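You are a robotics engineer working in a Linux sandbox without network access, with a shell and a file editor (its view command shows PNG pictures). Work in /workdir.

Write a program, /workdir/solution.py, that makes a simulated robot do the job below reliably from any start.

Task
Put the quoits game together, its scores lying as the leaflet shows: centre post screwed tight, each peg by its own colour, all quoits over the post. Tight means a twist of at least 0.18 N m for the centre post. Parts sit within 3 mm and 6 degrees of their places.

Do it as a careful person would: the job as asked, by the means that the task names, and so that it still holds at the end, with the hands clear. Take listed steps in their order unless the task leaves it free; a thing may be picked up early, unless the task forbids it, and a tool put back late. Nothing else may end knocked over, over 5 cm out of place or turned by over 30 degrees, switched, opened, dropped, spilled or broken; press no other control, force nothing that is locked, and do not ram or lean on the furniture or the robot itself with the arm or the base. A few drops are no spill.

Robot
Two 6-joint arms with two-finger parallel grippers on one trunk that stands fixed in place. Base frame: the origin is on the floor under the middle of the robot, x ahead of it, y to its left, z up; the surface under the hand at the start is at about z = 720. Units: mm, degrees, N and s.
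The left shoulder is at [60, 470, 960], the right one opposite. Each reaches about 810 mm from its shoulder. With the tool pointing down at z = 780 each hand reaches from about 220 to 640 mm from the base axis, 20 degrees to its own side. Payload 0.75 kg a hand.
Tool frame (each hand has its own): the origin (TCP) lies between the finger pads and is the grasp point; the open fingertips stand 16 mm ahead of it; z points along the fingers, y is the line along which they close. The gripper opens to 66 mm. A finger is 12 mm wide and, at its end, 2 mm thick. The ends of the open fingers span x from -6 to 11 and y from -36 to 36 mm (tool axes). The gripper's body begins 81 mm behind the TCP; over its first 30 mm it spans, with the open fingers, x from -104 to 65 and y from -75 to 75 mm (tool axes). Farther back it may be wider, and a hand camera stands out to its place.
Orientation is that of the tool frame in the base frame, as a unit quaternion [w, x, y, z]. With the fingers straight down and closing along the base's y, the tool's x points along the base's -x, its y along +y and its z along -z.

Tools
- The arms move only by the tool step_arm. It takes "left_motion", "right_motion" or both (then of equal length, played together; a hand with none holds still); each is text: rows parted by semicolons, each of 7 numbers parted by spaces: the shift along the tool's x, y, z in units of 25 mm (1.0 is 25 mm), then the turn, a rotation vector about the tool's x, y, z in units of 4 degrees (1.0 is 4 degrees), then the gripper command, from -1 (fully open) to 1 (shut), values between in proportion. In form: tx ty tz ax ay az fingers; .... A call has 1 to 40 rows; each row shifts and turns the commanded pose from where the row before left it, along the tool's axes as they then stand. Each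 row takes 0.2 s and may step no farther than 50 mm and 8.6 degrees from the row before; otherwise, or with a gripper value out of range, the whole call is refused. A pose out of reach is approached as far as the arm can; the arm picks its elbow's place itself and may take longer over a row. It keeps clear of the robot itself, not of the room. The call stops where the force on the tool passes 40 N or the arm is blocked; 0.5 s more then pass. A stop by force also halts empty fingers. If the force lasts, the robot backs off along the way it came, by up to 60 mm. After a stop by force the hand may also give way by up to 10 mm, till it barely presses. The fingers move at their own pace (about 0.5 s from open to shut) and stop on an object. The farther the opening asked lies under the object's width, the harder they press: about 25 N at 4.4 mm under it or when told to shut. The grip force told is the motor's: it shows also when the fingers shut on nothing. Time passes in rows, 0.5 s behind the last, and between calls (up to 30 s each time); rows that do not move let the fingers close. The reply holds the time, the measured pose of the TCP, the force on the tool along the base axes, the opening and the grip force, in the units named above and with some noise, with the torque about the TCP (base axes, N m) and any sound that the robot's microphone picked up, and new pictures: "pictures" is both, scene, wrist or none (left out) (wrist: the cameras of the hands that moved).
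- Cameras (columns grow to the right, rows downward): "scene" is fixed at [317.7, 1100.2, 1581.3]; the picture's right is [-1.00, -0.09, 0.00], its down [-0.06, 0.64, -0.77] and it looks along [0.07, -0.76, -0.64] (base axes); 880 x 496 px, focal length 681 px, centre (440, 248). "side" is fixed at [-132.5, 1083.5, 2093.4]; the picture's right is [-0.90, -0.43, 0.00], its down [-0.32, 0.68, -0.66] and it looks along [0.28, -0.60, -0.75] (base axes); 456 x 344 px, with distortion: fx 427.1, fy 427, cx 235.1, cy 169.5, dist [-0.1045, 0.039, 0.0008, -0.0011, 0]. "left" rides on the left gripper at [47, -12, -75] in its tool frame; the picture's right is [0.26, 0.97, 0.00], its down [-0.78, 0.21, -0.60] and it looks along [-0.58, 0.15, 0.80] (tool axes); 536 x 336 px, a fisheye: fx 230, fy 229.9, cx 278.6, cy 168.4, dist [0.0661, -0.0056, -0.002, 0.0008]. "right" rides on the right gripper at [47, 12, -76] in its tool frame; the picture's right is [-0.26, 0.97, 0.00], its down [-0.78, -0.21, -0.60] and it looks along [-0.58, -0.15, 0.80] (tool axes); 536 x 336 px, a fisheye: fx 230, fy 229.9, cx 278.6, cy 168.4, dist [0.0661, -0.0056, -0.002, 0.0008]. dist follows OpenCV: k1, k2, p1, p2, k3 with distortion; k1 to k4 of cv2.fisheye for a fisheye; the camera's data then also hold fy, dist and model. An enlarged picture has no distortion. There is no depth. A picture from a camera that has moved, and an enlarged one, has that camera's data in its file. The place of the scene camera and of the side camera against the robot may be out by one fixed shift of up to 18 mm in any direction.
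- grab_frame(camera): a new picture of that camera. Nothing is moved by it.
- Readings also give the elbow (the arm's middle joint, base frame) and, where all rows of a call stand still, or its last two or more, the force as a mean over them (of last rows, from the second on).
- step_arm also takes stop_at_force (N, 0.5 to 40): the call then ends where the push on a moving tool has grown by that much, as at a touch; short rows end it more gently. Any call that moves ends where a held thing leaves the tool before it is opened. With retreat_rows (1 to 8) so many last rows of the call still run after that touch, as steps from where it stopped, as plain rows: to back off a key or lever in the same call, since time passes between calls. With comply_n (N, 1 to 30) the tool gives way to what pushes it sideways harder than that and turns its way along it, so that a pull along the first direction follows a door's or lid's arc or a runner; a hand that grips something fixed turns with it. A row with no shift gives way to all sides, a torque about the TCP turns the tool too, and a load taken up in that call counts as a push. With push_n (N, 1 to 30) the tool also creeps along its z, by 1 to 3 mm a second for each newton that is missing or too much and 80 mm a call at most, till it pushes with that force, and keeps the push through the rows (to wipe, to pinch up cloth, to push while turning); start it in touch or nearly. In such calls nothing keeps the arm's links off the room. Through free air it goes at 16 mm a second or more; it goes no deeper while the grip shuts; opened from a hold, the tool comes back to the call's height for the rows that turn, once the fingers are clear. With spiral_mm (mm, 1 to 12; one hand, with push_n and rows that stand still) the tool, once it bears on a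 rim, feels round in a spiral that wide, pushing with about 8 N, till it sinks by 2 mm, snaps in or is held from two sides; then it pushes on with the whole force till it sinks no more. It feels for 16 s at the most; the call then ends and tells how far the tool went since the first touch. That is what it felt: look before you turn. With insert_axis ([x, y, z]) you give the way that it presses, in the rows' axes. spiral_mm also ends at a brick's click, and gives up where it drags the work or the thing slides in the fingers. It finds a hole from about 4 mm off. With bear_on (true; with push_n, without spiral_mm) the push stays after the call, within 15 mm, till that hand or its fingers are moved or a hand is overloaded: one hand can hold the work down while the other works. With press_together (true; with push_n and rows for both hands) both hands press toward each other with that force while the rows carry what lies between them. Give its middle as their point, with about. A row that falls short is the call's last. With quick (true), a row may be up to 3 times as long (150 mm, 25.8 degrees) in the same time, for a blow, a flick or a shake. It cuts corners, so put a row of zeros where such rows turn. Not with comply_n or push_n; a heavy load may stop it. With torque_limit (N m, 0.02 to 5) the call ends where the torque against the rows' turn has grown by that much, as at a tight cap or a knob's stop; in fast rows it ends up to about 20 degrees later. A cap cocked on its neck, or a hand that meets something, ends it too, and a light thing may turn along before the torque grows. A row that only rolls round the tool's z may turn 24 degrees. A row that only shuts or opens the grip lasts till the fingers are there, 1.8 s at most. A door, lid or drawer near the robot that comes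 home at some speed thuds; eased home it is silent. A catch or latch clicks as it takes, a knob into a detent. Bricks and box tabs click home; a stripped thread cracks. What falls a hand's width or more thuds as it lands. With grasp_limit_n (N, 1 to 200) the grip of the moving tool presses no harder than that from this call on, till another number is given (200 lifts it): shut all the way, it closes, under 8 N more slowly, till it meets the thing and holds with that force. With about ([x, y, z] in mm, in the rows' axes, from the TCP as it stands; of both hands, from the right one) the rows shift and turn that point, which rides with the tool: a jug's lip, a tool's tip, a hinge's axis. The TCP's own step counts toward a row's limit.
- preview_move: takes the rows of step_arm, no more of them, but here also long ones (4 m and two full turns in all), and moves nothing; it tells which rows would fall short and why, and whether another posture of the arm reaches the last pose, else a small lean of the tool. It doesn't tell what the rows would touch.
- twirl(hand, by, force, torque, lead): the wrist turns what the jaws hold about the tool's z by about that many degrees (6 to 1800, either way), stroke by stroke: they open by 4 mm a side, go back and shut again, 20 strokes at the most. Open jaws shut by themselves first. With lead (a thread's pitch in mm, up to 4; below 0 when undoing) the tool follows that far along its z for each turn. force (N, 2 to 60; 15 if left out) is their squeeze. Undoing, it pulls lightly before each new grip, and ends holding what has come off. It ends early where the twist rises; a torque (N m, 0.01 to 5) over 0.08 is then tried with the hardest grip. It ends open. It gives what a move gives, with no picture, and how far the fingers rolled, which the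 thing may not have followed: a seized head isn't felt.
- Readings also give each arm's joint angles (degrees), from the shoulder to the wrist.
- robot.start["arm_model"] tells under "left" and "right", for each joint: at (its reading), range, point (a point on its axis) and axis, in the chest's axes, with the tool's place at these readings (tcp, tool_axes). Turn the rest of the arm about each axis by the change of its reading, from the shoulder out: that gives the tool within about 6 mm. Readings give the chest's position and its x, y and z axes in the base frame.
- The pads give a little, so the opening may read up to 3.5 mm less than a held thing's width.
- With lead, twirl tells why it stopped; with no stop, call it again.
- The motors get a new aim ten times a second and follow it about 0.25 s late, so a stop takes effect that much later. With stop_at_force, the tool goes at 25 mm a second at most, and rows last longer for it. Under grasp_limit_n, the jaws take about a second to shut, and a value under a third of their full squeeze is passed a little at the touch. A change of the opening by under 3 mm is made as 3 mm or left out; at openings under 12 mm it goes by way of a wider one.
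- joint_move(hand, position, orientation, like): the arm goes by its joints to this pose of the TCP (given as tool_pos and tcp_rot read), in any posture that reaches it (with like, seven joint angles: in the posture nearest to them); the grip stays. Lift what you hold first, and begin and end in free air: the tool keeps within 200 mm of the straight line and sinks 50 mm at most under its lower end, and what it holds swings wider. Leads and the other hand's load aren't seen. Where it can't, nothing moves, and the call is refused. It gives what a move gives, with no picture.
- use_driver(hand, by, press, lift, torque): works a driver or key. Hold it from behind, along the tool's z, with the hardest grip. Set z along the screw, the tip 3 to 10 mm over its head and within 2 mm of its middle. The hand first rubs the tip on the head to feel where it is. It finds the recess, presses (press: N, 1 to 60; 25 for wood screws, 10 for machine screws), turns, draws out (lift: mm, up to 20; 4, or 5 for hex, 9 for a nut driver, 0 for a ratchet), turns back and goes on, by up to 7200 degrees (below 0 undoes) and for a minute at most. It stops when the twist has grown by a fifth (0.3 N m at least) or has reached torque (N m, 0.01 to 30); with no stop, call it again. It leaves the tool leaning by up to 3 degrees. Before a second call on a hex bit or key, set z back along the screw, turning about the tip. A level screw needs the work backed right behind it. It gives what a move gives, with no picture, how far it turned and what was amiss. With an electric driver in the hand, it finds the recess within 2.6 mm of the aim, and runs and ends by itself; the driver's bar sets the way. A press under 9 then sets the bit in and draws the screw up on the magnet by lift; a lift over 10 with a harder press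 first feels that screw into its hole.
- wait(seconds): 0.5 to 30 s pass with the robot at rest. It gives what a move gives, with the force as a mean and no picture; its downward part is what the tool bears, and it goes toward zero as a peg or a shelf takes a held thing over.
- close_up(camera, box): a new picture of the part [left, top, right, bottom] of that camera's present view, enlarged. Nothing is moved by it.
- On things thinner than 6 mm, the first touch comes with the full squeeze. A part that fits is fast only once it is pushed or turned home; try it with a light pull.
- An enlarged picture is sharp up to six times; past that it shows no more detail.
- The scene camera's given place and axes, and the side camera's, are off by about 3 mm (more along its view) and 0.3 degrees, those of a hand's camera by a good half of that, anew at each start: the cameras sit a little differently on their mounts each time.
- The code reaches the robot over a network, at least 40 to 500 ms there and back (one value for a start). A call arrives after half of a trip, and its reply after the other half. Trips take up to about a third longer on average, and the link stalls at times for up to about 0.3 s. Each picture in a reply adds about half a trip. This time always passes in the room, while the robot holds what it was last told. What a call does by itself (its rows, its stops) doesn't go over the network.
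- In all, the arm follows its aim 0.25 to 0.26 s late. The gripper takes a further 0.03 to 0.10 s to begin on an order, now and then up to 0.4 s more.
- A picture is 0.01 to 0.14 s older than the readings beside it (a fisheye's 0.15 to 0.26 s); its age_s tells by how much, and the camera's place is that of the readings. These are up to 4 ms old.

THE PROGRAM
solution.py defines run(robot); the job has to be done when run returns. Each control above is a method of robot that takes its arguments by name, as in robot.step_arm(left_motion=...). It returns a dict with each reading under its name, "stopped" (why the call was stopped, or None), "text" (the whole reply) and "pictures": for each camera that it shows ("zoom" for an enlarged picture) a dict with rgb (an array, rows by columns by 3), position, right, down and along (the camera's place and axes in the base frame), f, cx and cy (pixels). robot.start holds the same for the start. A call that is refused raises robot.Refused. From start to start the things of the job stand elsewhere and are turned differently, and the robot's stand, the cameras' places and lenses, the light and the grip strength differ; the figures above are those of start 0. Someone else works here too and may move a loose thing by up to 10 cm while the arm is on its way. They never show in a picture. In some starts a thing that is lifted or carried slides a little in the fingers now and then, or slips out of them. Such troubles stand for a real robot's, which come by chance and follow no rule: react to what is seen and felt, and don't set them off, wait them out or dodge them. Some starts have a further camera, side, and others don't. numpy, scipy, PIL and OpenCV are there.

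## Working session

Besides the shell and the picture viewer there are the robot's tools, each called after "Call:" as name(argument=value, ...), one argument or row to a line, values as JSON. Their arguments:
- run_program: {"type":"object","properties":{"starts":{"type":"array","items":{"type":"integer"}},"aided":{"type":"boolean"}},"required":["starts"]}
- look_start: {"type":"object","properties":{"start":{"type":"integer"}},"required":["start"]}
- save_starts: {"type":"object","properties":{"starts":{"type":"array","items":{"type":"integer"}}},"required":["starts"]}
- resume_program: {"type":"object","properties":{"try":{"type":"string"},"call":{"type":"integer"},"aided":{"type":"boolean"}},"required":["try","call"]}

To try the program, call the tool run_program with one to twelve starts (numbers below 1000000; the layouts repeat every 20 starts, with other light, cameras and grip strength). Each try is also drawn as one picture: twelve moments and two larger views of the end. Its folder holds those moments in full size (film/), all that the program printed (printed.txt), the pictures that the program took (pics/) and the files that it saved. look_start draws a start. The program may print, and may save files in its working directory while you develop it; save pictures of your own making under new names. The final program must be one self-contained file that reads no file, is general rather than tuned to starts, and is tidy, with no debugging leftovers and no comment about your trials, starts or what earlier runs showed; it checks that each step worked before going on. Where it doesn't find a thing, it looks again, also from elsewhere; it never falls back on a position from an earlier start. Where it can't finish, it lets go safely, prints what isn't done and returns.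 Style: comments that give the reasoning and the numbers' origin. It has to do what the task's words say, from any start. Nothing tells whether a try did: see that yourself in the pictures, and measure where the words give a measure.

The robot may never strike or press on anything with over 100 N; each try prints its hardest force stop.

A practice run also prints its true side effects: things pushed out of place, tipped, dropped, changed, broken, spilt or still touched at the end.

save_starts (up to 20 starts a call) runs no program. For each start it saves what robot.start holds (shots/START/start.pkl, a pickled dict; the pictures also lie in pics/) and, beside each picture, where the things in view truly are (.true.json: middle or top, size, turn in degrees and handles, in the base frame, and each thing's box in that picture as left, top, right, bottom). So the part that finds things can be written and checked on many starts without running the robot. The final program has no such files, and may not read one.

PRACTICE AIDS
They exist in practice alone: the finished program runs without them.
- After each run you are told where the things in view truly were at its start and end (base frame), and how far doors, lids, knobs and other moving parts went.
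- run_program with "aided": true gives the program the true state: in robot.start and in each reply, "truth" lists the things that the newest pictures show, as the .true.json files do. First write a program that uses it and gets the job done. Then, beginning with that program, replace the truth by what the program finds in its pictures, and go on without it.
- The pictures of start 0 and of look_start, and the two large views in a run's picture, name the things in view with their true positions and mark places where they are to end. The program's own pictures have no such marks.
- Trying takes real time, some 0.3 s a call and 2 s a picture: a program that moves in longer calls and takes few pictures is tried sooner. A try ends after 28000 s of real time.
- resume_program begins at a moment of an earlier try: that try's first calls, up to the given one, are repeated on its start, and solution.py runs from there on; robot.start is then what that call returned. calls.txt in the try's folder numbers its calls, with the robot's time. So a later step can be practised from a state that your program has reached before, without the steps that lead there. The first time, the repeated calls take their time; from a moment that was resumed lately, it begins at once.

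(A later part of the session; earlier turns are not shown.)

```bash
cd /workdir; cat parts/p7_hands.py parts/p8_job.py
```

```text
# ---------------------------------------------------------------------------------------------
# Handling the parts.
# ---------------------------------------------------------------------------------------------

class Hands:
    """Looking for things, taking them and setting them down, with either arm."""

    # Where a hand hovers to look the table over: x, y (toward its own side), yaw and lean. The
    # first four cover the arm's half of it; the rest see behind things and out to the edges.
    STATIONS = [(330, 100, 0, -12), (370, 120, -20, 22), (370, 330, 0, 22), (330, 340, 20, -12),
                (330, 560, 50, 5), (450, 480, 10, 25), (470, 300, -80, 5), (400, 60, -70, 15), (300, 200, 90, 0)]

    def __init__(self, robot):
        self.robot, self.world = robot, World()
        self.arms = [Arm(robot, self.world, hand) for hand in ("left", "right")]
        self.planner = Planner(self.world, self.arms)
        self.racked = {}  # where each peg stood in the rack

    def park(self, arm):
        if not arm.parked:
            arm.travel(pose(looking_down(0), (300, np.sign(arm.kinematics.shoulder[1]) * 540, 1000)))
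            arm.parked = True

    def free(self, arm):
        """Gets the other arm out of this arm's way."""
        for other in self.arms:
            if other is not arm:
                self.park(other)

    # Finding

    def sweep(self, arm, stations, wanted=None):
        """Pictures from above, till the wanted thing is found; each with its camera's pose."""
        side, views = np.sign(arm.kinematics.shoulder[1]), []
        for x, y, yaw, lean in stations:
            if wanted and not wanted.missing:
                break
            with contextlib.suppress(Setback):  # the leaflet may stand in the way of a station
                arm.travel(pose(looking_down(side * yaw, lean), (x, side * y, 1000)), FULL_OPENING)
                views.append((arm.look().picture, arm.camera.pose))
        self.park(arm)
        return views

    def survey(self):
        world, views = self.world, []
        for arm in self.arms:
            arm.find_fingers(self.robot.start["pictures"][arm.hand])
            arm.look(self.robot.start["pictures"][arm.hand])
        for arm in self.arms[::-1]:
            views += self.sweep(arm, self.STATIONS[:4])
        dbg("leaflet", world.fit_leaflet(views), world.leaflet.pose[:3, 3], heading(world.leaflet.pose[:, 0]))
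        for thing in world.kit:
            if not self.seek(thing) and thing not in world.quoits:
                raise Setback("the %s is nowhere to be seen" % thing.name)
        world.fit_rack()
        self.racked = {peg: inv(world.rack.pose) @ peg.pose for peg in world.pegs}
        self.planner.map_table(views)

    def look_at(self, point, away, turn=0.0):
        """Points a hand camera at a point from that far away; turn asks for another side. A hand
        with a load does the looking itself, so that the load stays low."""
        options = []
        arms = [arm for arm in self.arms if arm.held] or self.arms
        for arm, yaw, lean in itertools.product(arms, range(0, 360, 30), (0, 15, -15, 30, 45)):
            R = looking_down(yaw, lean)
            T = pose(R, point - away * R[:, 2])
            strain = self.planner.strain(arm, T, FULL_OPENING, arm.held, 0)
            if strain is not None:
                side = wrap(yaw - turn - heading(point - arm.kinematics.shoulder))
                options.append((strain + lean_cost(lean) / 3 + (side / 45) ** 2 + arm.parked, arm, T))
        for _, arm, T in sorted(options, key=lambda option: option[0])[:1]:
            self.free(arm)
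            arm.travel(T, None if arm.held else FULL_OPENING)
            return arm.look()
        return None

    def seek(self, thing):
        """Looks for a missing thing: where it was, from three sides, and then all over the table."""
        for turn in (0, 90, -90):
            if thing.known and thing.missing:
                dbg("SEEK", thing.name, turn)
                self.look_at(apply(thing.pose, thing.shape.middle), 240, turn)
        for arm in sorted(self.arms, key=lambda arm: np.linalg.norm(arm.kinematics.shoulder - thing.pose[:3, 3])):
            if thing.missing and not any(other.held for other in self.arms):
                dbg("SWEEP for", thing.name, arm.hand)
                self.free(arm)
                self.sweep(arm, self.STATIONS, thing)
        return not thing.missing

    @staticmethod
    def anchor(frame, local):
        """A function that tells the pose of a place on the frame as it is known by then. It raises
        a Setback where the frame is gone, or has moved so far that the plan may not hold."""
        planned = frame.pose @ local

        def now():
            T = frame.pose @ local
            if frame.misses or distance(T, planned) > 15 or np.linalg.norm(untwist(inv(T) @ planned)[3:]) > 10:
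                raise Setback("the %s is not where it was" % frame.name)
            return T
        return now

    # Taking and setting down

    def close_on(self, arm, thing, grip):
        arm.grip = grip
        arm.set_fingers(52 if thing in self.world.quoits else 0)
        dbg("closed", arm.width, arm.reply[arm.hand + "_grip_force"], arm.reply["stopped"])
        if not arm.holds(thing):
            raise Setback("the fingers missed the %s" % thing.name)

    def reach_for(self, arm, goal, opening, height):
        """From some way above goal(), lines the open fingers up at that height and lowers them."""
        arm.look()
        arm.opening = opening
        arm.slide([shift(z=height) @ goal()], 15)
        arm.look()
        arm.settle(lambda: shift(z=height) @ goal(), PAD, 1.3)
        arm.slide([goal()])

    def take(self, thing, move):
        arm, grip, goal = move.arm, move.grip, self.anchor(thing, move.grip.tool)
        dbg("TAKE", thing.name, arm.hand, grip.cost, untwist(grip.tool), arm.joints(goal()))
        self.free(arm)
        arm.travel(shift(z=100) @ goal(), FULL_OPENING)
        self.reach_for(arm, goal, grip.opening, 32)
        arm.look()
        arm.error(goal(), PAD)  # dev
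        # The closing fingers centre the thing; along x and z it stays where it is.
        off = untwist(inv(arm.pose) @ goal()) * (1, 0, 1, 0, 1, 0)
        self.close_on(arm, thing, grip)
        thing.put(arm.tool, twist(off) @ inv(grip.tool), IN_HAND)
        thing.fallen = False
        before = thing.local  # dev
        arm.lift(45, 8)
        thing.loosen(IN_HAND)
        arm.look()
        dbg("in hand", untwist(thing.local @ inv(before)), arm.width)

    def hover(self, arm, thing, place, height, tolerance):
        """Brings the held thing to that height over place(). It may have slid on the way."""
        def goal():
            return shift(z=height) @ place() @ inv(thing.local)

        arm.travel(shift(z=55) @ goal())
        thing.loosen(IN_HAND)
        arm.look()
        arm.slide([goal()], 15)
        arm.look()
        arm.settle(goal, thing.local[:3, 3], tolerance)
        if thing.misses:
            raise Setback("the %s has shifted in the fingers" % thing.name)

    @staticmethod
    def lower_to(arm, thing, places, stride):
        arm.slide([place @ inv(thing.local) for place in places], stride)

    def let_go(self, arm, thing, base, local, sigmas, rise=70):
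        arm.release()
        thing.put(base, local, sigmas)
        arm.lift(rise)
        return arm.look()

    def set_down(self, thing, move):
        arm, table = move.arm, self.world.table
        local = inv(table.pose) @ move.place
        dbg("SET DOWN", thing.name, move.place[:3, 3], arm.joints(move.place @ move.grip.tool))
        self.hover(arm, thing, self.anchor(table, local), 18, 1.5)
        self.lower_to(arm, thing, [shift(z=-2) @ table.pose @ local], 4)
        self.let_go(arm, thing, table, local, NUDGED)

    def bring(self, thing, places, purpose, near=()):
        """Takes the thing in a grip that gets it to one of places(), by way of the table if need be."""
        self.empty_hands(keep=thing)
        for _ in range(3):
            if not isinstance(thing.parent, Tool) and not self.seek(thing):
                raise Setback("the %s is nowhere to be seen" % thing.name)
            options = places()
            move = self.planner.relayed(thing, options, purpose, near) if options else None
            if move is None:
                raise Setback("no arm can move the %s" % thing.name)
            if move.arm.held is not thing:
                self.take(thing, move)
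            if any(move.place is place for place in options):
                return move
            self.set_down(thing, move)
        raise Setback("the %s doesn't get within reach" % thing.name)

    def put_aside(self, thing):
        spots = sum(itertools.islice(self.planner.spots(thing, thing.resting(), thing.pose[:3, 3]), 10), [])
        self.set_down(thing, self.bring(thing, lambda: spots, "carry"))

    def insert_peg(self, peg, base, seat):
        """Puts the peg into the hole at the pose seat on base, and lets go only once it is home:
        let go on the rim, it would topple and roll off.

        The tenon has 0.4 mm of play a side, less than the arm can hold to. So the peg is tilted till
        its edge dips into the hole, drawn across to the far rim and raised: that finds the hole from
        2 mm off. It tilts along the fingers' closing line, as it swings the other way."""
        purpose = "fit" if peg.upright() else "stand"
        move = self.bring(peg, lambda: turned(base.pose @ seat), purpose)
        arm, side, seat = move.arm, move.grip.tool[:3, 1], inv(base.pose) @ move.place
        hole = self.anchor(base, seat)

        def place(tilt, ahead, height):
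            return hole() @ pose(rot(np.cross(UP, side) * tilt), side * ahead + height * UP)

        def depth():
            peg.loosen(IN_HAND)
            arm.look()
            dbg("   at", untwist(inv(hole()) @ peg.pose), arm.reply[arm.hand + "_contact_force"])
            return TENON_LENGTH - (inv(hole()) @ peg.pose)[2, 3]

        for tilt in (12, -12, 0, 12, -12, 0):
            ahead = tilt / 4
            if not arm.reaches(place(tilt, 0, 25) @ inv(peg.local), arm.width, 2.0):
                continue
            dbg("PLANT", tilt)
            self.hover(arm, peg, lambda: place(tilt, -ahead, 0), 25, 0.8 if tilt else 0.6)
            self.lower_to(arm, peg, [place(tilt, -ahead, 15), place(tilt, ahead, 13), place(tilt / 2, ahead * 2 / 3, 12),
                                     place(0, ahead / 3, 11)], 1.5)
            if depth() < 2.5:
                continue
            for force in (10, 18, 24):  # a peg that the hand holds askew wedges half way
                self.lower_to(arm, peg, [place(0, 0, -1)], 2)
                arm.press(force, peg.local[:3, 3])
                arm.press(0, peg.local[:3, 3])
                if depth() > TENON_LENGTH - 2.5:
                    return self.let_go(arm, peg, base, seat, (0.5, 0.5, 4, 2, 2, 0))
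        raise Setback("the %s doesn't go into its hole" % peg.name)

    def empty_hands(self, keep=None):
        for arm in self.arms:
            if arm.held in self.world.pegs and arm.held is not keep:
                self.insert_peg(arm.held, self.world.rack, self.racked[arm.held])
            elif arm.held and arm.held is not keep:
                self.put_aside(arm.held)

    def recover(self):
        """After a setback: what is still in the fingers, and where has the rest gone?"""
        world = self.world
        for arm in self.arms:
            if arm.held:
                arm.set_fingers(arm.opening)  # a stop also halts the fingers
                if not arm.holds(arm.held):
                    dbg("LOST", arm.held.name, arm.width)
                    world.lose(arm.held)
            if arm.grip and not arm.held:
                arm.release()
        for thing in world.kit:
            if thing.parent is world.table and thing.misses and not self.seek(thing) and thing is not world.lower:
                thing.parent = None
# ---------------------------------------------------------------------------------------------
# The job, in the leaflet's order: lower bar, upper bar, post, pegs, quoits.
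# ---------------------------------------------------------------------------------------------

class Job(Hands):
    TIGHT = 0.18   # N m, from the task
    STROKE = 150   # degrees to either side; the wrist rolls 175

    def __init__(self, robot):
        super().__init__(robot)
        world = self.world
        # Seen from above, the leaflet has the scores running anticlockwise red, yellow, blue, green.
        arms = {"red": (-1, 0), "yellow": (0, -1), "blue": (1, 0), "green": (0, 1)}
        self.seats = {world.upper: pose(rz(90)), world.post: shift(z=BAR_HEIGHT)}
        for peg, colour in zip(world.pegs, COLOURS):
            self.seats[peg] = shift(*np.multiply(arms[colour], HOLE_AT), BAR_HEIGHT - TENON_LENGTH)
        self.twists = []  # N m, as measured each time that the post turned no farther

    def done(self, part):
        world = self.world
        if part.parent is not world.lower or part in world.quoits:
            return part.parent is world.lower
        off = inv(self.seats[part]) @ part.local
        return (off[2, 3] < 5 and angle_between(off[:3, 2], UP) < 8
                and (part is not world.post or self.screwed()))

    def screwed(self):
        """Tight, or at least as tight as the fingers get it in three goes."""
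        return max(self.twists, default=0) > self.TIGHT or len(self.twists) >= 3

    def prepare_site(self):
        """Lays the lower bar where the arms reach the whole cross, and clears the room for it."""
        world, planner = self.world, self.planner
        for _ in range(3):
            moving = planner.choose_site()
            dbg("site", moving, planner.site[:3, 3], heading(planner.site[:, 0]))
            for thing in planner.in_the_way(planner.site, moving):
                self.put_aside(thing)
            if not moving:
                return
            self.set_down(world.lower, self.bring(world.lower, lambda: [planner.site], "carry"))

    def join_bars(self, upper):
        lower, seat = self.world.lower, self.seats[upper]
        self.prepare_site()
        arm = self.bring(upper, lambda: [lower.pose @ seat], "fit").arm
        place = self.anchor(lower, seat)
        for _ in range(3):
            dbg("JOIN")
            # The stud enters the bar's hole 26 mm above the seat, the notches meet at 24 mm.
            self.hover(arm, upper, place, 36, 0.5)
            for height in (18, -3):
                self.lower_to(arm, upper, [shift(z=height) @ place()], 4)
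                upper.loosen(IN_HAND)
                arm.look()
                dbg("   at", untwist(inv(place()) @ upper.pose), arm.reply[arm.hand + "_contact_force"])
                if (inv(place()) @ upper.pose)[2, 3] > max(height, 0) + 4:
                    break
            else:
                return self.let_go(arm, upper, lower, seat, (0.5, 0.5, 3, 1, 2, 1))
        raise Setback("the bars don't go together")

    def stand_post(self):
        """The post lies on its side, and must be held from its top to be turned."""
        world, planner, post = self.world, self.planner, self.world.post
        spots, seats = [], turned(world.lower.pose @ self.seats[post])
        for variants in itertools.islice(planner.spots(post, np.eye(4), post.pose[:3, 3]), 80):
            if len(spots) < 96 and planner.direct(post, seats, "screw", T=variants[0])[0] < 3:
                spots += variants
        move = self.bring(post, lambda: spots, "stand")
        post.stances = [post.stances[0], np.eye(4)]
        self.set_down(post, move)

    def mount_post(self):
        """Sets the post onto the stud, whose top 9 mm go in before the thread takes."""
        lower, post = self.world.lower, self.world.post
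        if not post.upright():
            self.stand_post()
            if not (self.seek(post) and post.upright()):
                raise Setback("the post fell over")
        move = self.bring(post, lambda: turned(lower.pose @ self.seats[post]), "screw")
        arm, place = move.arm, self.anchor(lower, inv(lower.pose) @ move.place)
        for _ in range(4):
            dbg("MOUNT")
            self.hover(arm, post, place, 24, 0.6)
            self.lower_to(arm, post, [shift(z=4) @ place()], 2.5)
            post.loosen(IN_HAND)
            arm.look()
            dbg("   at", untwist(inv(place()) @ post.pose), arm.reply[arm.hand + "_contact_force"])
            if (inv(place()) @ post.pose)[2, 3] < 10:
                post.put(lower, inv(lower.pose) @ post.pose, (0.5, 0.5, 1, 1, 1, 0))
                return arm
        raise Setback("the post doesn't go onto its stud")

    def grip_post(self, arm, grip):
        """Takes the mounted post with the wrist wound back for a stroke. Shut off its axis, the
        fingers would drag the cross about."""
        lower, post = self.world.lower, self.world.post
        top = self.anchor(lower, shift(z=BAR_HEIGHT + grip.tool[2, 3]))
        start = arm.kinematics.side * -self.STROKE

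        def goal():
            q = arm.joints(pose(looking_down(0), top()[:3, 3]))
            return arm.kinematics.forward(np.append(q[:5], start + arm.tool.error[5]))

        if distance(arm.pose, goal()) > 15:
            self.free(arm)
            arm.travel(shift(z=100) @ goal(), FULL_OPENING)
            self.reach_for(arm, goal, grip.opening, 45)
        else:
            arm.roll(start, 20)
            lower.loosen(NUDGED)
            post.loosen((0.3, 0.3, 1, 0.5, 0.5, 0))
            arm.look()
            offset, turn = arm.error(goal(), (0, 0, 0))
            if np.linalg.norm(offset * (1, 1, 0.2)) > 2.3 or np.linalg.norm(turn[:2]) > 2:
                arm.lift(45)
                self.reach_for(arm, goal, grip.opening, 45)
        self.close_on(arm, post, grip)

    def screw_post(self, post):
        """Four turns take it home. The hand leans on it meanwhile, so that the cross doesn't turn along."""
        lower = self.world.lower
        if post.parent is lower:
            move = self.planner.direct(post, [post.pose], "screw", [lower, self.world.upper])[1]
            if move is None:
                raise Setback("no arm gets to the post")
            arm, grip = move.arm, move.grip
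        else:
            arm = self.mount_post()
            grip = arm.grip
        grip = grip._replace(opening=60)
        for _ in range(12):
            if not arm.grip:
                self.grip_post(arm, grip)
            arm.grip = grip
            arm.press(15, (0, 0, 0))
            stopped = arm.roll(self.STROKE * arm.kinematics.side, 8, torque_limit=0.12)
            dbg("stroke", arm.tool.q[5], stopped and stopped[:60], arm.reply[arm.hand + "_ft_torque"], arm.width, post.local[2, 3])
            if stopped and "torque" not in stopped:
                raise Setback("the %s arm stopped: %s" % (arm.hand, stopped))
            if stopped:  # the wrist overruns a stop and swings back, which slackens the post again
                arm.press(15, (0, 0, 0))
                loaded = self.wind(arm)
            arm.press(0, (0, 0, 0))
            arm.release()
            if stopped:
                arm.roll(arm.aim[5] - 25 * arm.kinematics.side, 8)
                self.twists.append(loaded - self.wind(arm))  # less the wrist's own friction
                dbg("TWIST", self.twists[-1])
                if self.screwed():
                    lower.loosen(NUDGED)
                    post.loosen((0.3, 0.3, 2, 0.5, 0.5, 0))
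                    arm.lift(70)
                    return arm.look()
        raise Setback("the post doesn't get tight")

    @staticmethod
    def wind(arm):
        """Rolls clockwise in slow steps. Returns the mean twist read, once the slack is taken up."""
        twists = []
        for angle in (8, 3, 3, 3, 3):
            arm.roll(arm.aim[5] + angle * arm.kinematics.side, 2)
            twists.append(arm.reply[arm.hand + "_ft_torque"][2])
            dbg("  wind", twists[-1], (arm.aim - arm.tool.q)[5], arm.reply[arm.hand + "_contact_force"], arm.width)
        return np.mean(twists[1:])

    def plant_peg(self, peg):
        self.insert_peg(peg, self.world.lower, self.seats[peg])

    def ring_post(self, quoit):
        """The fingers hold the quoit from within and straddle the post as they lower it. The palm
        would meet the post's top 10 mm short of the cross, so the first quoit falls that far."""
        world, lower = self.world, self.world.lower
        level = BAR_HEIGHT + ROPE_RADIUS * (1 + 2 * sum(q.parent is lower for q in world.quoits))
        above = max(level + 3, 42)
        move = self.bring(quoit, lambda: turned(lower.pose @ shift(z=above)), "fit", [world.post, *world.quoits])
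        arm, place = move.arm, self.anchor(lower, inv(lower.pose) @ move.place)
        dbg("RING")
        self.hover(arm, quoit, place, BAR_HEIGHT + POST_LENGTH + 20 - above, 1.2)
        self.lower_to(arm, quoit, [place()], 8)
        arm.look()
        dbg("   at", untwist(inv(place()) @ quoit.pose), arm.width)
        self.let_go(arm, quoit, lower, shift(z=level), (3, 3, 2, 3, 3, 0), 110)

    def attempt(self, step, part):
        for _ in range(6):
            if self.done(part):
                break
            try:
                dbg("STEP", part.name, self)
                self.recover()
                step(part)
                dbg("seated", part.name, untwist(inv(self.seats.get(part, np.eye(4))) @ part.local), part.misses)
            except Setback as why:
                dbg("SETBACK", why)
                print("%s: %s" % (part.name, why))
        return self.done(part)

    def assemble(self):
        world = self.world
        if self.attempt(self.join_bars, world.upper) and self.attempt(self.screw_post, world.post):
            for peg in world.pegs:
                self.attempt(self.plant_peg, peg)
            for quoit in world.quoits:
                self.attempt(self.ring_post, quoit)

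    def finish(self):
        with contextlib.suppress(Setback):
            self.recover()
            self.empty_hands()
        for arm in self.arms:
            self.park(arm)
```

```bash
cd /workdir; cat src/dev.py src/t_plan.py src/plan_all.sh src/stat.sh src/sec.sh src/t_calls.py src/t_truth.py; ls; ls runs* | head -50; df -h /workdir | tail -1
```

```text
# development hooks: overlays, logs
import sys; sys.path.insert(0,'/workdir/src')
import core, pickle, os, time
from core import *
def overlay(W,view,S=1.5):
    p=view.picture; im=cv2.resize(p.image[...,::-1].astype('u1'),None,fx=S,fy=S,interpolation=cv2.INTER_CUBIC)
    for t in W.things:
        if t.known:
            M=inv(view.camera.pose)@t.pose; pts=t.shape.edges(inv(M)[:3,3])[0]; px=p.project(apply(M,pts)); v=view.visibility(t,M)(pts,px)
            for u in px[v]: cv2.circle(im,tuple(((u+.5)*S).astype(int)),0,(0,0,255) if t.misses else (255,0,255),-1)
    return im
class Rec:
    """wraps the robot, records calls and replies"""
    def __init__(s,robot):
        s.r=robot; s.start=robot.start; s.Refused=robot.Refused; s.truth=robot.start.get('truth'); s.n=0; s.clock=0
        s.f=None if isinstance(robot,Replay) else open('log.pkl','wb'); s.put('start',{},robot.start)
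    def put(s,name,k,r):
        if not s.f: return
        if isinstance(r,dict): r=dict(r,pictures={c:dict(p,rgb=cv2.imencode('.png',p['rgb'])[1].tobytes()) for c,p in (r.get('pictures') or {}).items()})
        pickle.dump((name,k,r),s.f); s.f.flush()
    def __getattr__(s,name):
        def f(**k):
            s.n+=1
            try: r=getattr(s.r,name)(**k)
            except s.Refused as e: s.put(name,k,('refused',str(e))); raise
            s.put(name,k,r); s.truth=r.get('truth') or s.truth; s.clock=r.get('clock',0) or s.clock
            snd=[l for l in r.get('text','').split('\n') if 'sound' in l or 'heard' in l or 'microphone' in l]
            if snd: dbg('SOUND',s.n,*snd)
            return r
        return f
    def save(s): pass
def rawlog(f):
    L=[]
    with open(f,'rb') as h:
        while True:
            try: e=pickle.load(h)
            except Exception: return L
            if isinstance(e,list): return e
            L.append(e)
def loadlog(f):
    L=rawlog(f)
    for _,_,r in L:
        if isinstance(r,dict):
            for p in (r.get('pictures') or {}).values(): p['rgb']=cv2.imdecode(np.frombuffer(p['rgb'],'u1'),1)
    return L
class Replay:
    class Refused(Exception): pass
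    class End(BaseException): pass
    def __init__(s,f): s.log=loadlog(f); s.start=s.log[0][2]; s.n=0
    def __getattr__(s,name):
        def f(**k):
            s.n+=1
            if s.n>=len(s.log) or s.log[s.n][0]!=name: print('replay ends at',s.n,name); raise Replay.End()
            r=s.log[s.n][2]
            if isinstance(r,tuple): raise s.Refused(r[1])
            return r
        return f
LOG=None; SHOTS=True
def dbg(*a):
    global LOG
    if LOG is None: LOG=open('dbg.txt','w')
    if a[0]=='STEP':
        J=a[2]; save_ck(J); a=('STEP',a[1],'call',J.robot.n,'clock',J.robot.__dict__.get('clock'))
    print(*[round(float(x),2) if isinstance(x,(float,np.floating)) else x for x in a],file=LOG); LOG.flush()
core.dbg=dbg
_look=Arm.look; _track=World.track; _search=World.search; _fit=View.fit; _absorb=World.absorb
notes=[]; last={}
def fit(s,t,M,sp):
    f=_fit(s,t,M,sp); last['f']=f; last['gate']=''; return f
def absorb(s,t,c,f):
    r=_absorb(s,t,c,f); last['gate']='' if r else 'GATE'; return r
def nm(t): return t.name[:3] if t.name[0]!='q' else 'q'+t.name[-1]
def track(s,t,v):
    last['f']=None; r=_track(s,t,v); f=last['f']
    if f and f.in_view>=24: notes.append('%s:%d/%.2f%s%s'%(nm(t),f.in_view,f.quality,last['gate'],{True:'',False:'!',None:'?'}[r]))
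    return r
def search(s,t,v):
    r=_search(s,t,v)
    if r: notes.append('FOUND-%s%s'%(nm(t),apply(t.pose,t.shape.middle).round()))
    return r
def look(s,data=None):
    notes.clear(); v=_look(s,data); n=s.robot.n
    tag='%03d%s'%(n,s.hand[0]); dbg('  look',tag,*notes)
    if SHOTS: os.makedirs('ov',exist_ok=True); cv2.imwrite('ov/%s.jpg'%tag,overlay(s.world,v),[1,88])
    return v
Arm.look=look; World.track=track; World.search=search; View.fit=fit; World.absorb=absorb
_err=Arm.error
def error(s,g,p):
    o,t=_err(s,g,p); dbg('  err',o,t); return o,t
Arm.error=error
def compare(W,rob):
    for t in W.things:
        if t.known and rob.truth:
            c=apply(t.pose,t.shape.middle); key=t.name.split()[0]
            c2=[u for u in rob.truth if key in u['name'] and ('peg' in u['name'])==('peg' in t.name)]
            if c2:
                u=min(c2,key=lambda u:np.linalg.norm(c-u['centre'])); dbg('   cmp',t.name,c.round(1),'true',u['centre'],'yaw %.1f'%heading(t.pose[:,0]),u['yaw'],u['tilt'])
_play=Arm.play
JOINTS=False
def play(s,path,**k):
    a0,q0=s.aim,s.tool.q; r=_play(s,path,**k)
    if JOINTS: dbg('     n%d'%len(path),'back',path[min(1,len(path)-1)]-a0,'daim',path[-1]-a0,'dq',s.tool.q-q0,'lag',path[-1]-s.tool.q)
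    return r
Arm.play=play
class _P(pickle.Pickler):
    def persistent_id(s,o): return 'robot' if isinstance(o,Rec) else 'view' if isinstance(o,View) else None
def save_ck(J,f=None):
    with open(f or 'ck_%03d.pkl'%J.robot.n,'wb') as h: _P(h).dump(J)
def load_ck(f,rob):
    u=pickle.Unpickler(open(f,'rb')); u.persistent_load=lambda k:rob if k=='robot' else None; return u.load()
def tr(rob,*keys):
    for u in rob.truth or ():
        if any(k in u['name'] for k in keys): dbg('      TRUE',u['name'],u['centre'],'yaw',u['yaw'],'tilt',u['tilt'],u['foot_top_z'])
# dry run of the whole job on surveyed layouts, with a perfect robot and no pictures
import sys; sys.path.insert(0,'/workdir/src')
from t_sv import *
import traceback
class Fake:
    class Refused(Exception): pass
    def __init__(s,J): s.J=J; s.T={a.hand:a.kinematics.forward(a.tool.q) for a in J.arms}; s.n=0; s.rows=0; s.strokes=0; s.truth=None
    def step_arm(s,**k):
        s.n+=1; r={'stopped':None}
        for a in s.J.arms:
            h=a.hand
            if h+'_motion' in k:
                for row in k[h+'_motion'].split(';'):
                    v=np.array(row.split(),float); s.rows+=1
                    if np.linalg.norm(v[:3])>2 or (np.linalg.norm(v[3:6])>2.15 and (abs(v[:5]).max()>1e-4 or abs(v[5])>6)): raise s.Refused(row)
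                    s.T[h]=s.T[h]@twist(v[:6]*np.repeat([25,4],3))
            T=s.T[h]; r.update({h+'_tool_pos':T[:3,3],h+'_tcp_rot':np.roll(Rotation.from_matrix(T[:3,:3]).as_quat(),1),h+'_width':a.held.shape.girth if a.held else a.opening,h+'_grip_force':0,h+'_contact_force':0,h+'_ft_torque':[0,0,.3*(a.opening==0)]})
        if 'torque_limit' in k:
            s.strokes+=1
            if s.strokes>4: r['stopped']='torque'; p=s.J.world.post; p.put(p.parent,shift(z=24),(0,)*6)
        return r
def setup(i):
    core.dbg=dev.dbg=lambda *a:0
    Arm.look=dev.look; J,T,views=replay(i); W=J.world; W.fit_leaflet(views); W.fit_rack(); J.planner.map_table(views)
    for t in W.kit: t.misses=0
    J.racked={p:inv(W.rack.pose)@p.pose for p in W.pegs}
    rob=Fake(J); Arm.look=lambda s,d=None: setattr(rob,'n',rob.n+1); Arm.holds=lambda s,t:True; Arm.FRICTION=np.zeros(6); Arm.press=lambda *a:0; Arm.error=dev._err
    for a in J.arms: a.robot=rob; a.command=rob.T[a.hand]
    J.robot=rob
    return J,rob
if __name__=='__main__':
  for i in sys.argv[1:]:
    J,rob=setup(i); out=[]
    def d(*a):
        if a[0]=='TAKE': out.append('%s/%s%.0f'%(a[1][:3] if a[1][0]!='q' else 'q',a[2][0],a[3]))
        elif a[0]=='SET DOWN': out.append('>%d,%d'%tuple(a[2][:2]))
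        elif a[0]=='site': out.append('site(%d %d,%d %d)'%(a[1],*a[2][:2],a[3]))
        elif a[0]=='SETBACK' and out[-1:]!=['!!'+str(a[1])]: out.append('!!'+str(a[1]))
    core.dbg=d; core.print=lambda *a:0; t0=time.time()
    try: J.assemble(); J.finish()
    except Exception: traceback.print_exc()
    import t_map; cv2.imwrite('/tmp/map%s.png'%i,t_map.draw(J,i))
    print(i,'%.0fs %d calls %d rows'%(time.time()-t0,rob.n,rob.rows),' '.join(out),'UNDONE' if not all(J.done(t) for t in J.world.kit[1:]) else 'ok',flush=True)
export OMP_NUM_THREADS=1 OPENBLAS_NUM_THREADS=1; cd /workdir; (timeout 560 python3 src/t_plan.py $(seq 0 9) >/tmp/o1 2>&1 & timeout 560 python3 src/t_plan.py $(seq 10 19) > /tmp/o2 2>&1; wait); cat /tmp/o1 /tmp/o2 | cut -c1-400
for d in /workdir/runs/$(printf %03d $1)_start*; do f=$d/dbg.txt; echo "${d##*start}: join $(grep -c JOIN $f) mount $(grep -c MOUNT $f) strokes $(grep -c ^stroke $f) plant $(grep -c PLANT $f) ring $(grep -c RING $f) takes $(grep -c TAKE $f) errs $(grep -c '  err' $f) gates $(grep -c GATE $f) steps $(grep STEP $f | sed 's/.*call \([0-9]*\).*/\1/' | tr '\n' ' ') $(grep -h TWIST $f | tr '\n' ' ') $(grep END $f)"; done
# sec.sh run start from-pattern to-pattern [width] [keep looks]
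f=/workdir/runs/$(printf %03d $1)_start$2/dbg.txt
sed -n "/$3/,/$4/p" $f | { if [ -z "$6" ]; then grep -v -e "  look " -e "  err "; elif [ "$6" = e ]; then grep -v "  look "; else cat; fi; } | sed 's/TRUE //; s/\.0,/,/g; s/\.0\]/]/g; s/\.0 / /g; s/  */ /g; s/\[ /[/g' | cut -c1-${5:-130}
import sys; sys.path.insert(0,'/workdir/src')
from dev import *
L=rawlog('/workdir/runs/%03d_start%s/log.pkl'%(int(sys.argv[1]),sys.argv[2])); st=L[0][2]; a,b=int(sys.argv[3]),int(sys.argv[4])
K={h:Kinematics(st['arm_model'][h],np.array(st['chest position'])) for h in('left','right')}; C={h:readT(st,h) for h in K}
f=lambda v,d=1:' '.join('%.*f'%(d,x) for x in v)
for n,(name,k,r) in enumerate(L):
    if name!='step_arm' or isinstance(r,tuple): continue
    for h in K:
        if h+'_motion' in k:
            rows=k[h+'_motion'].split(';')
            for row in rows: v=np.array(row.split(),float); C[h]=C[h]@twist(v[:6]*np.repeat([25,4],3))
            if r['stopped']: C[h]=readT(r,h)
            q=K[h].inverse(C[h]); m=K[h].inverse(readT(r,h))
            s=' | '.join('%s %s y%s t%s'%(u['name'][:3],f(u['centre'],0),u['yaw'],u['tilt']) for key in sys.argv[5:] for u in r.get('truth') or () if key in u['name'] and (key!='rope' or np.linalg.norm(u['centre']-C[h][:3,3])<150)).replace('.0','')
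            if a<=n<=b: print(n,h[0],'n%d'%len(rows),'q',f(m),'lag',f(q-m),'F',f(r[h+'_contact_force'],0),'w',r[h+'_width'],(r['stopped'] or '')[:50],s)
import sys; sys.path.insert(0,'/workdir/src')
from dev import *
L=rawlog(sys.argv[1]+'/log.pkl'); a,b=int(sys.argv[2]),int(sys.argv[3]); last=None
for n,(name,k,r) in enumerate(L):
    if a<=n<=b and isinstance(r,dict) and r.get('truth'):
        s=' | '.join('%s %s y%s t%s'%(u['name'][:6],u['centre'],u['yaw'],u['tilt']) for key in sys.argv[4:] for u in r['truth'] if key in u['name']).replace('.0','')
        if s!=last: print(n,name[:4],s)
        last=s
parts
parts_bak1
pics
runs
shots
solution.py
src
start0
sv
v
002_start2
003_start2
004_start0
004_start5
005_start3
006_start0
006_start12
007_start0
007_start12
008_start0
008_start12
009_start0
009_start5
010_start0
011_start0
012_start0
013_start0
014_start0
015_start0
016_start0
017_start0
018_start0
019_start0
020_start0
021_start0
021_start1
021_start2
021_start3
021_start4
021_start5
021_start6
021_start7
021_start8
021_start9
022_start10
022_start11
022_start12
022_start13
022_start14
022_start15
022_start16
022_start17
022_start18
022_start19
023_start0
024_start5
025_start7
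026_start1
026_start2
026_start3
/dev/vda        252G  3.4G   78G   5% /
```

```bash
cd /workdir; cp -r parts parts_bak2; ls runs/026_start1 | head -30; cat runs/026_start1/printed.txt | tail -20; bash src/stat.sh 26; bash src/sec.sh 26 1 MOUNT 'STEP red' 150
```

```text
calls.txt
ck_018.pkl
ck_101.pkl
ck_206.pkl
ck_252.pkl
ck_287.pkl
ck_318.pkl
ck_359.pkl
ck_402.pkl
ck_434.pkl
ck_461.pkl
ck_495.pkl
ck_523.pkl
dbg.txt
film
film.png
log.pkl
ov
pics
printed.txt
solution.py
centre post: the lower bar is not where it was
quoit 1: the quoit 1 is not where it was
quoit 2: the fingers missed the quoit 2
1: join 2 mount 1 strokes 8 plant 4 ring 3 takes 16 errs 128 gates 0 steps 18 101 206 252 287 318 359 402 434 461 495 523  TWIST 0.13 TWIST 0.12 TWIST 0.19  END 575 1089.8 []
2: join 1 mount 1 strokes 6 plant 14 ring 3 takes 11 errs 139 gates 2 steps 18 83 205 238 300 369 397 434 469 502 533  TWIST 0.31  END 563 981.7 []
3: join 1 mount 1 strokes 8 plant 5 ring 2 takes 13 errs 103 gates 0 steps 18 96 287 314 361 392 443 471 494 499 502 502 502 502  TWIST 0.15 TWIST 0.17 TWIST 0.15  END 503 965.4 ['quoit 3']
4: join 10 mount 1 strokes 6 plant 4 ring 2 takes 17 errs 163 gates 7 steps 18 129 182 223 245 368 403 436 465 496 524 553 563 574 585 597 616  TWIST 0.23  END 639 1227.2 ['quoit 3']
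5: join 2 mount 1 strokes 7 plant 4 ring 3 takes 16 errs 118 gates 0 steps 18 128 263 294 337 372 409 414 437 490  TWIST 0.15 TWIST 0.18  END 542 946.7 []
6: join 1 mount 1 strokes 6 plant 4 ring 3 takes 10 errs 79 gates 0 steps 18 48 177 208 239 274 305 331 356  TWIST 0.32  END 382 713.3 []
7: join 1 mount 1 strokes 6 plant 4 ring 3 takes 14 errs 105 gates 0 steps 18 122 260 295 328 361 396 420 449  TWIST 0.23  END 477 860.8 []
8: join 2 mount 1 strokes 8 plant 7 ring 3 takes 17 errs 122 gates 7 steps 18 119 123 126 129 134 137 298 331 416 455 488 516 543  TWIST 0.14 TWIST 0.12 TWIST 0.13  END 573 1028.0 []
MOUNT
 at [-0.1 0.1 3.16 -0.22 0.22 -0.24] [-0.2, -0.9, 2.4]
stroke -149.57 None [0.15, 0.05, 0.07] 24.5 27.3
closed 24.5 32.9 None
stroke -149.67 None [0.1, 0.03, 0.07] 24.5 27.56
closed 24.5 33.3 None
stroke -150.05 None [0.12, 0.02, 0.06] 24.5 26.75
closed 24.5 33.3 None
stroke -149.75 None [-0.12, -0.16, 0.11] 24.5 25.83
closed 24.2 33 None
stroke -149.51 None [-0.08, -0.04, 0.08] 24.5 25.06
closed 24.5 33.7 None
stroke -7.38 stopped in row 21 (left hand): the torque grew by the amount [0.07, 0.12, -0.24] 24.5 24.02
 wind 0.33 -1.59 [-1.1, -0.9, 12.5] 24.5
 wind 0.26 -1.56 [-0.2, -2.3, 11.3] 24.5
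 wind 0.2 -1.6 [-2, -0.3, 11.6] 24.5
 wind 0.17 -1.33 [-0.9, -0.6, 9.6] 24.5
 wind 0.21 -1.6 [1, -1.7, 10.4] 24.5
 wind 0.12 -1.06 [0.8, -1.7, 0.1] 60.5
 wind 0.09 -1.65 [0, -0.2, -1.7] 60.5
 wind 0.05 -1.26 [0.8, -0.9, -0.3] 60.5
 wind 0.1 -1.21 [-1.6, 0.9, 0.3] 60.5
 wind 0.07 -0.91 [0.2, -1.5, -0.8] 60.5
TWIST 0.13
SETBACK the lower bar is not where it was
STEP centre post call 206 clock 410.3
closed 24.5 33.4 None
stroke 147.3 stopped in row 2 (left hand): the torque grew by the amount [-0.09, -0.04, -0.17] 24.5 23.6
 wind 0.25 -1.73 [0.9, -0.2, 11] 24.5
 wind 0.21 -1.45 [1.6, -0.6, 9.1] 24.5
 wind 0.12 -1.56 [2.4, -1.8, 13.1] 24.5
 wind 0.19 -1.61 [0.9, -0.9, 9.7] 24.5
 wind 0.31 -1.48 [1.9, -1.3, 8.4] 24.5
 wind 0.05 -1.03 [-3.3, 2.8, 1.2] 60.5
 wind 0.07 -1.24 [-2.6, 0.8, 1.6] 60.5
 wind 0.1 -0.95 [0.2, 0.4, -0.5] 60.5
 wind 0.07 -1.21 [1.7, -2.2, 0] 60.5
 wind 0.1 -1.61 [-2.5, 0.1, -0.8] 60.5
TWIST 0.12
closed 24.5 33.4 None
stroke 146.65 stopped in row 3 (left hand): the torque grew by the amount [-0.09, -0.12, -0.17] 24.5 23.44
 wind 0.26 -1.21 [0.7, -1.5, 10.2] 24.5
 wind 0.23 -1.59 [0.5, -1.1, 10.4] 24.5
 wind 0.22 -1.39 [1.1, -0.3, 8.5] 24.5
 wind 0.2 -1.3 [0.5, -0.8, 9.6] 24.5
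 wind 0.36 -1.78 [0.6, -1.9, 8.9] 24.5
 wind 0.09 -0.98 [-3, 2.4, -1.4] 60.5
 wind 0.05 -0.88 [-3.4, 2.8, 0.7] 60.5
 wind 0.06 -0.97 [-2.1, 1.9, -1.4] 60.5
 wind 0.07 -0.93 [-2, 1.7, -0.4] 60.5
 wind 0.06 -0.93 [-2.9, 2, -0.7] 60.5
TWIST 0.19
seated centre post [0.09 0.2 -1.22 0.33 -0.07 -30.24] 0
STEP red peg call 252 clock 476.9
```

```bash
cd /workdir; for s in 2 6; do bash src/sec.sh 26 $s 'STEP red' 'STEP quoit 1' 100 | grep -v -e TAKE -e closed -e 'in hand'; done | head -90
```

```text
STEP red peg call 205 clock 380.7
PLANT 12
 at [-0.05 0.48 12.13 0.55 0.32 0.26] [1.3, -3.2, -0.1]
 at [-0.54 1.48 7.8 5.75 1.05 0.03] [-3.3, 3.4, 7.3]
 at [-0.19 1.85 0.56 4.59 0.03 -0.33] [-2.8, 2.9, 13.1]
seated red peg [0.01 0.46 -0.35 1.98 1.08 74.89] 0
STEP blue peg call 238 clock 431.1
PLANT 12
 at [-0.02 0.11 14.63 0.25 0.12 -0.49] [-7.2, 10.7, 3.9]
PLANT -12
 at [2.09 0.01 19.47 1.53 0.47 0.16] [5.4, -5.2, 6.3]
PLANT 0
 at [0.17 0.1 15.65 0.24 0.33 -0.05] [-0.5, 0.1, 3]
PLANT 12
 at [-0.25 0.68 14.75 1.02 1.09 -0.02] [-5.3, 7.5, 2.7]
PLANT -12
SETBACK the lower bar is not where it was
STEP blue peg call 300 clock 530.7
SEEK lower bar 0
SEEK lower bar 90
PLANT 12
 at [-0.27 -4.7 18.65 0.33 0.97 -0.26] [4.1, -5.1, 4.2]
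PLANT -12
 at [-0.46 0.7 14.81 1.55 0.33 0.08] [-6.6, 7.9, 4.2]
PLANT 0
 at [-0.06 0.45 17.52 0.2 0.01 0. ] [-3.2, 4.8, 5.1]
PLANT 12
 at [-0.67 1.03 15.36 3.8 2.49 -0.24] [3.2, -3.9, 2.9]
PLANT -12
SETBACK the lower bar is not where it was
STEP blue peg call 369 clock 640.5
SEEK lower bar 0
SEEK lower bar 90
PLANT 12
 at [-0.57 0.23 14.33 -0.22 -0.38 -1.3 ] [-6.8, 8.9, 4.9]
 at [-0.37 0.31 11.14 5.6 3.91 1.86] [-10.8, 12.5, 11.3]
 at [-3.21 2.44 -4.27 1. 5.41 4.1 ] [-1.3, 0.9, 9.2]
seated blue peg [0.27 -0.62 2.15 -4.68 1. 89.95] 0
STEP green peg call 397 clock 686.8
PLANT 12
 at [-0.87 -0.01 11.96 -0.39 0.49 -0.2 ] [-3.5, 2.5, 0.5]
 at [-0.73 0.43 5.41 0.83 2.96 0.14] [-3.8, 2.2, 8.1]
 at [-1.21 0.55 1.64 0.63 3.33 0.66] [-0.8, -0.1, 9]
seated green peg [-0.51 0.36 -2.73 0.28 4.49 15. ] 0
STEP yellow peg call 434 clock 743.8
PLANT 12
 at [0.66 0.54 11.28 -0.24 -0.12 -0.43] [-0.4, -0.4, 0.1]
 at [0.25 0.51 0.23 0.42 -0.35 -0.33] [-2.6, 4.8, 7.2]
seated yellow peg [0.23 0.44 0.73 0.34 -0.17 -15. ] 0
STEP quoit 1 call 469 clock 800.2
STEP red peg call 177 clock 348.5
PLANT 12
 at [-0.63 0.03 13.4 -0.02 0.1 -1.02] [0.2, 1.4, 0.4]
 at [-1.28 0.18 2.12 1.27 0.61 -0.02] [-3.3, 6.9, 8.4]
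seated red peg [0.25 -0.21 -0.16 0.73 -0.07 -30.01] 0
STEP blue peg call 208 clock 398.1
PLANT 12
 at [0.23 0.12 13.32 0.04 0.21 -0.02] [-6.7, 5.3, 0.9]
 at [0.16 0.26 1.21 3.33 0.65 0.21] [0.3, -1.6, 3.4]
seated blue peg [0.37 -0.11 0.4 3.06 0.1 -0.04] 0
STEP green peg call 239 clock 449.4
PLANT 12
 at [0.78 -0.03 14.27 0.28 0.56 -0.05] [-1.8, 2.6, 1.5]
 at [-0.18 0.88 11.61 7.12 5.94 0.31] [-3.4, 3.6, 16.2]
 at [-0.51 1.43 1.93 3.73 3.59 0.79] [-0.9, 1.7, 11.7]
seated green peg [0.58 0.47 1.86 2.11 0.32 -44.93] 0
STEP yellow peg call 274 clock 502.9
PLANT 12
 at [0.38 -0.12 13.78 -0.85 0.55 -0.12] [-5.2, 8.6, 1.3]
 at [0.4 0.76 12.45 -3.13 5.74 0.14] [1.8, -4.1, 5.6]
 at [-0.07 -0.96 1. -0.08 -1.46 0.17] [-4.2, 5.5, 10.9]
seated yellow peg [-0.33 0.12 -0.21 -0.77 1.83 -134.99] 0
STEP quoit 1 call 305 clock 554.3
```

```bash
cd /workdir; python3 src/t_calls.py 26 6 228 238 'red peg'; python3 src/t_calls.py 26 6 262 274 'blue peg';  python3 src/t_calls.py 26 2 258 274 'blue peg'
```

```text
229 l n10 q 35.7 46.9 67.8 8.0 67.0 -2.1 lag 0.2 1.1 -0.9 0.2 0.9 -1.1 F 2 -1 2 w 18.4  
231 l n26 q 40.8 48.5 66.4 -4.7 66.8 8.0 lag 0.3 0.8 -0.6 -0.6 -0.0 -0.2 F -7 5 1 w 18.4  
233 l n9 q 40.8 49.7 66.2 -4.9 65.4 8.4 lag 0.2 1.2 0.0 -0.6 -0.4 -0.5 F -6 4 7 w 18.4  
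234 l n5 q 40.9 49.8 66.4 -5.1 65.1 8.6 lag -0.0 1.7 0.2 -0.2 -0.1 -0.7 F 1 -1 12 w 18.4  
235 l n5 q 40.9 49.9 66.2 -5.2 65.0 8.4 lag 0.0 0.5 -0.2 -0.4 -0.3 -0.3 F 0 -2 3 w 18.4  
237 l n4 q 40.9 49.9 66.2 -5.3 64.9 8.6 lag -0.0 0.6 -0.2 -0.3 -0.1 -0.5 F -2 2 2 w 38.5  
238 l n9 q 41.0 44.8 63.5 -5.2 73.2 8.6 lag -0.0 -0.8 -1.0 -0.4 0.3 -0.6 F 1 -1 -4 w 38.5  
262 l n26 q 54.5 28.5 105.2 -5.6 48.1 7.1 lag 0.2 0.5 0.1 -0.1 -0.3 -0.8 F -2 3 2 w 18.4  
264 l n9 q 54.7 29.2 105.4 -6.3 45.6 7.7 lag 0.2 1.8 1.1 -0.0 -1.1 -0.6 F -2 2 20 w 18.4  
265 l n5 q 54.7 29.5 105.6 -6.4 44.7 7.9 lag -0.1 1.9 1.1 0.4 -0.1 -1.1 F -1 3 18 w 18.4  
266 l n5 q 54.7 29.5 105.6 -6.5 44.7 7.9 lag -0.1 1.2 0.8 0.1 -1.0 -0.9 F -3 4 16 w 18.4  
268 l n8 q 54.8 26.0 115.3 -8.2 27.7 9.4 lag -0.2 1.4 1.3 0.8 -0.4 -1.4 F -1 -0 17 w 18.4  
269 l n5 q 54.8 26.9 115.5 -8.1 27.4 9.7 lag -0.0 1.9 1.7 0.9 1.1 -1.4 F 5 -5 13 w 18.4  
270 l n5 q 54.9 27.0 115.5 -8.6 27.3 10.8 lag -0.2 1.1 0.9 1.1 -0.3 -2.2 F -1 2 12 w 18.4  
272 l n4 q 54.9 27.8 115.7 -8.6 27.3 10.7 lag -0.2 0.4 0.8 1.1 -0.3 -2.1 F 0 -1 4 w 38.5  
273 l n9 q 54.9 19.1 115.3 -7.5 37.9 9.7 lag -0.1 -0.6 -0.6 0.7 0.6 -1.6 F -0 0 -4 w 38.5  
259 l n10 q 48.0 55.5 52.5 11.0 60.9 2.1 lag 0.4 0.4 0.1 0.1 -0.2 -0.5 F -3 5 2 w 18.4  
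261 l n10 q 48.0 55.4 52.4 11.2 60.5 2.0 lag 0.4 0.4 0.1 -0.0 0.1 -0.4 F 2 -2 2 w 18.4  
263 l n26 q 52.7 56.9 50.3 -3.1 61.2 10.9 lag 0.4 0.5 -0.0 -0.3 -0.6 0.3 F -7 11 4 w 18.4  
265 l n10 q 57.5 55.3 43.6 -15.9 72.5 17.5 lag 0.2 -0.4 -1.0 -0.2 0.3 -0.1 F -3 5 -2 w 18.4  
267 l n5 q 56.9 57.9 46.6 -17.2 66.7 19.4 lag -0.0 0.6 0.4 -0.1 -0.2 0.2 F 1 -1 3 w 18.4  
269 l n10 q 56.8 58.0 47.4 -17.2 66.1 20.1 lag 0.5 0.5 0.4 0.1 -0.1 -0.0 F 1 -1 2 w 18.4  
271 l n10 q 56.9 58.1 46.8 -16.5 66.8 19.5 lag 0.7 0.4 0.8 -0.5 -0.4 0.5 F 2 -2 2 w 18.4  
273 l n26 q 52.1 56.2 51.0 -3.5 61.2 12.1 lag 0.3 -0.3 1.4 0.0 -0.9 -0.0 F 5 -5 6 w 18.4  
```

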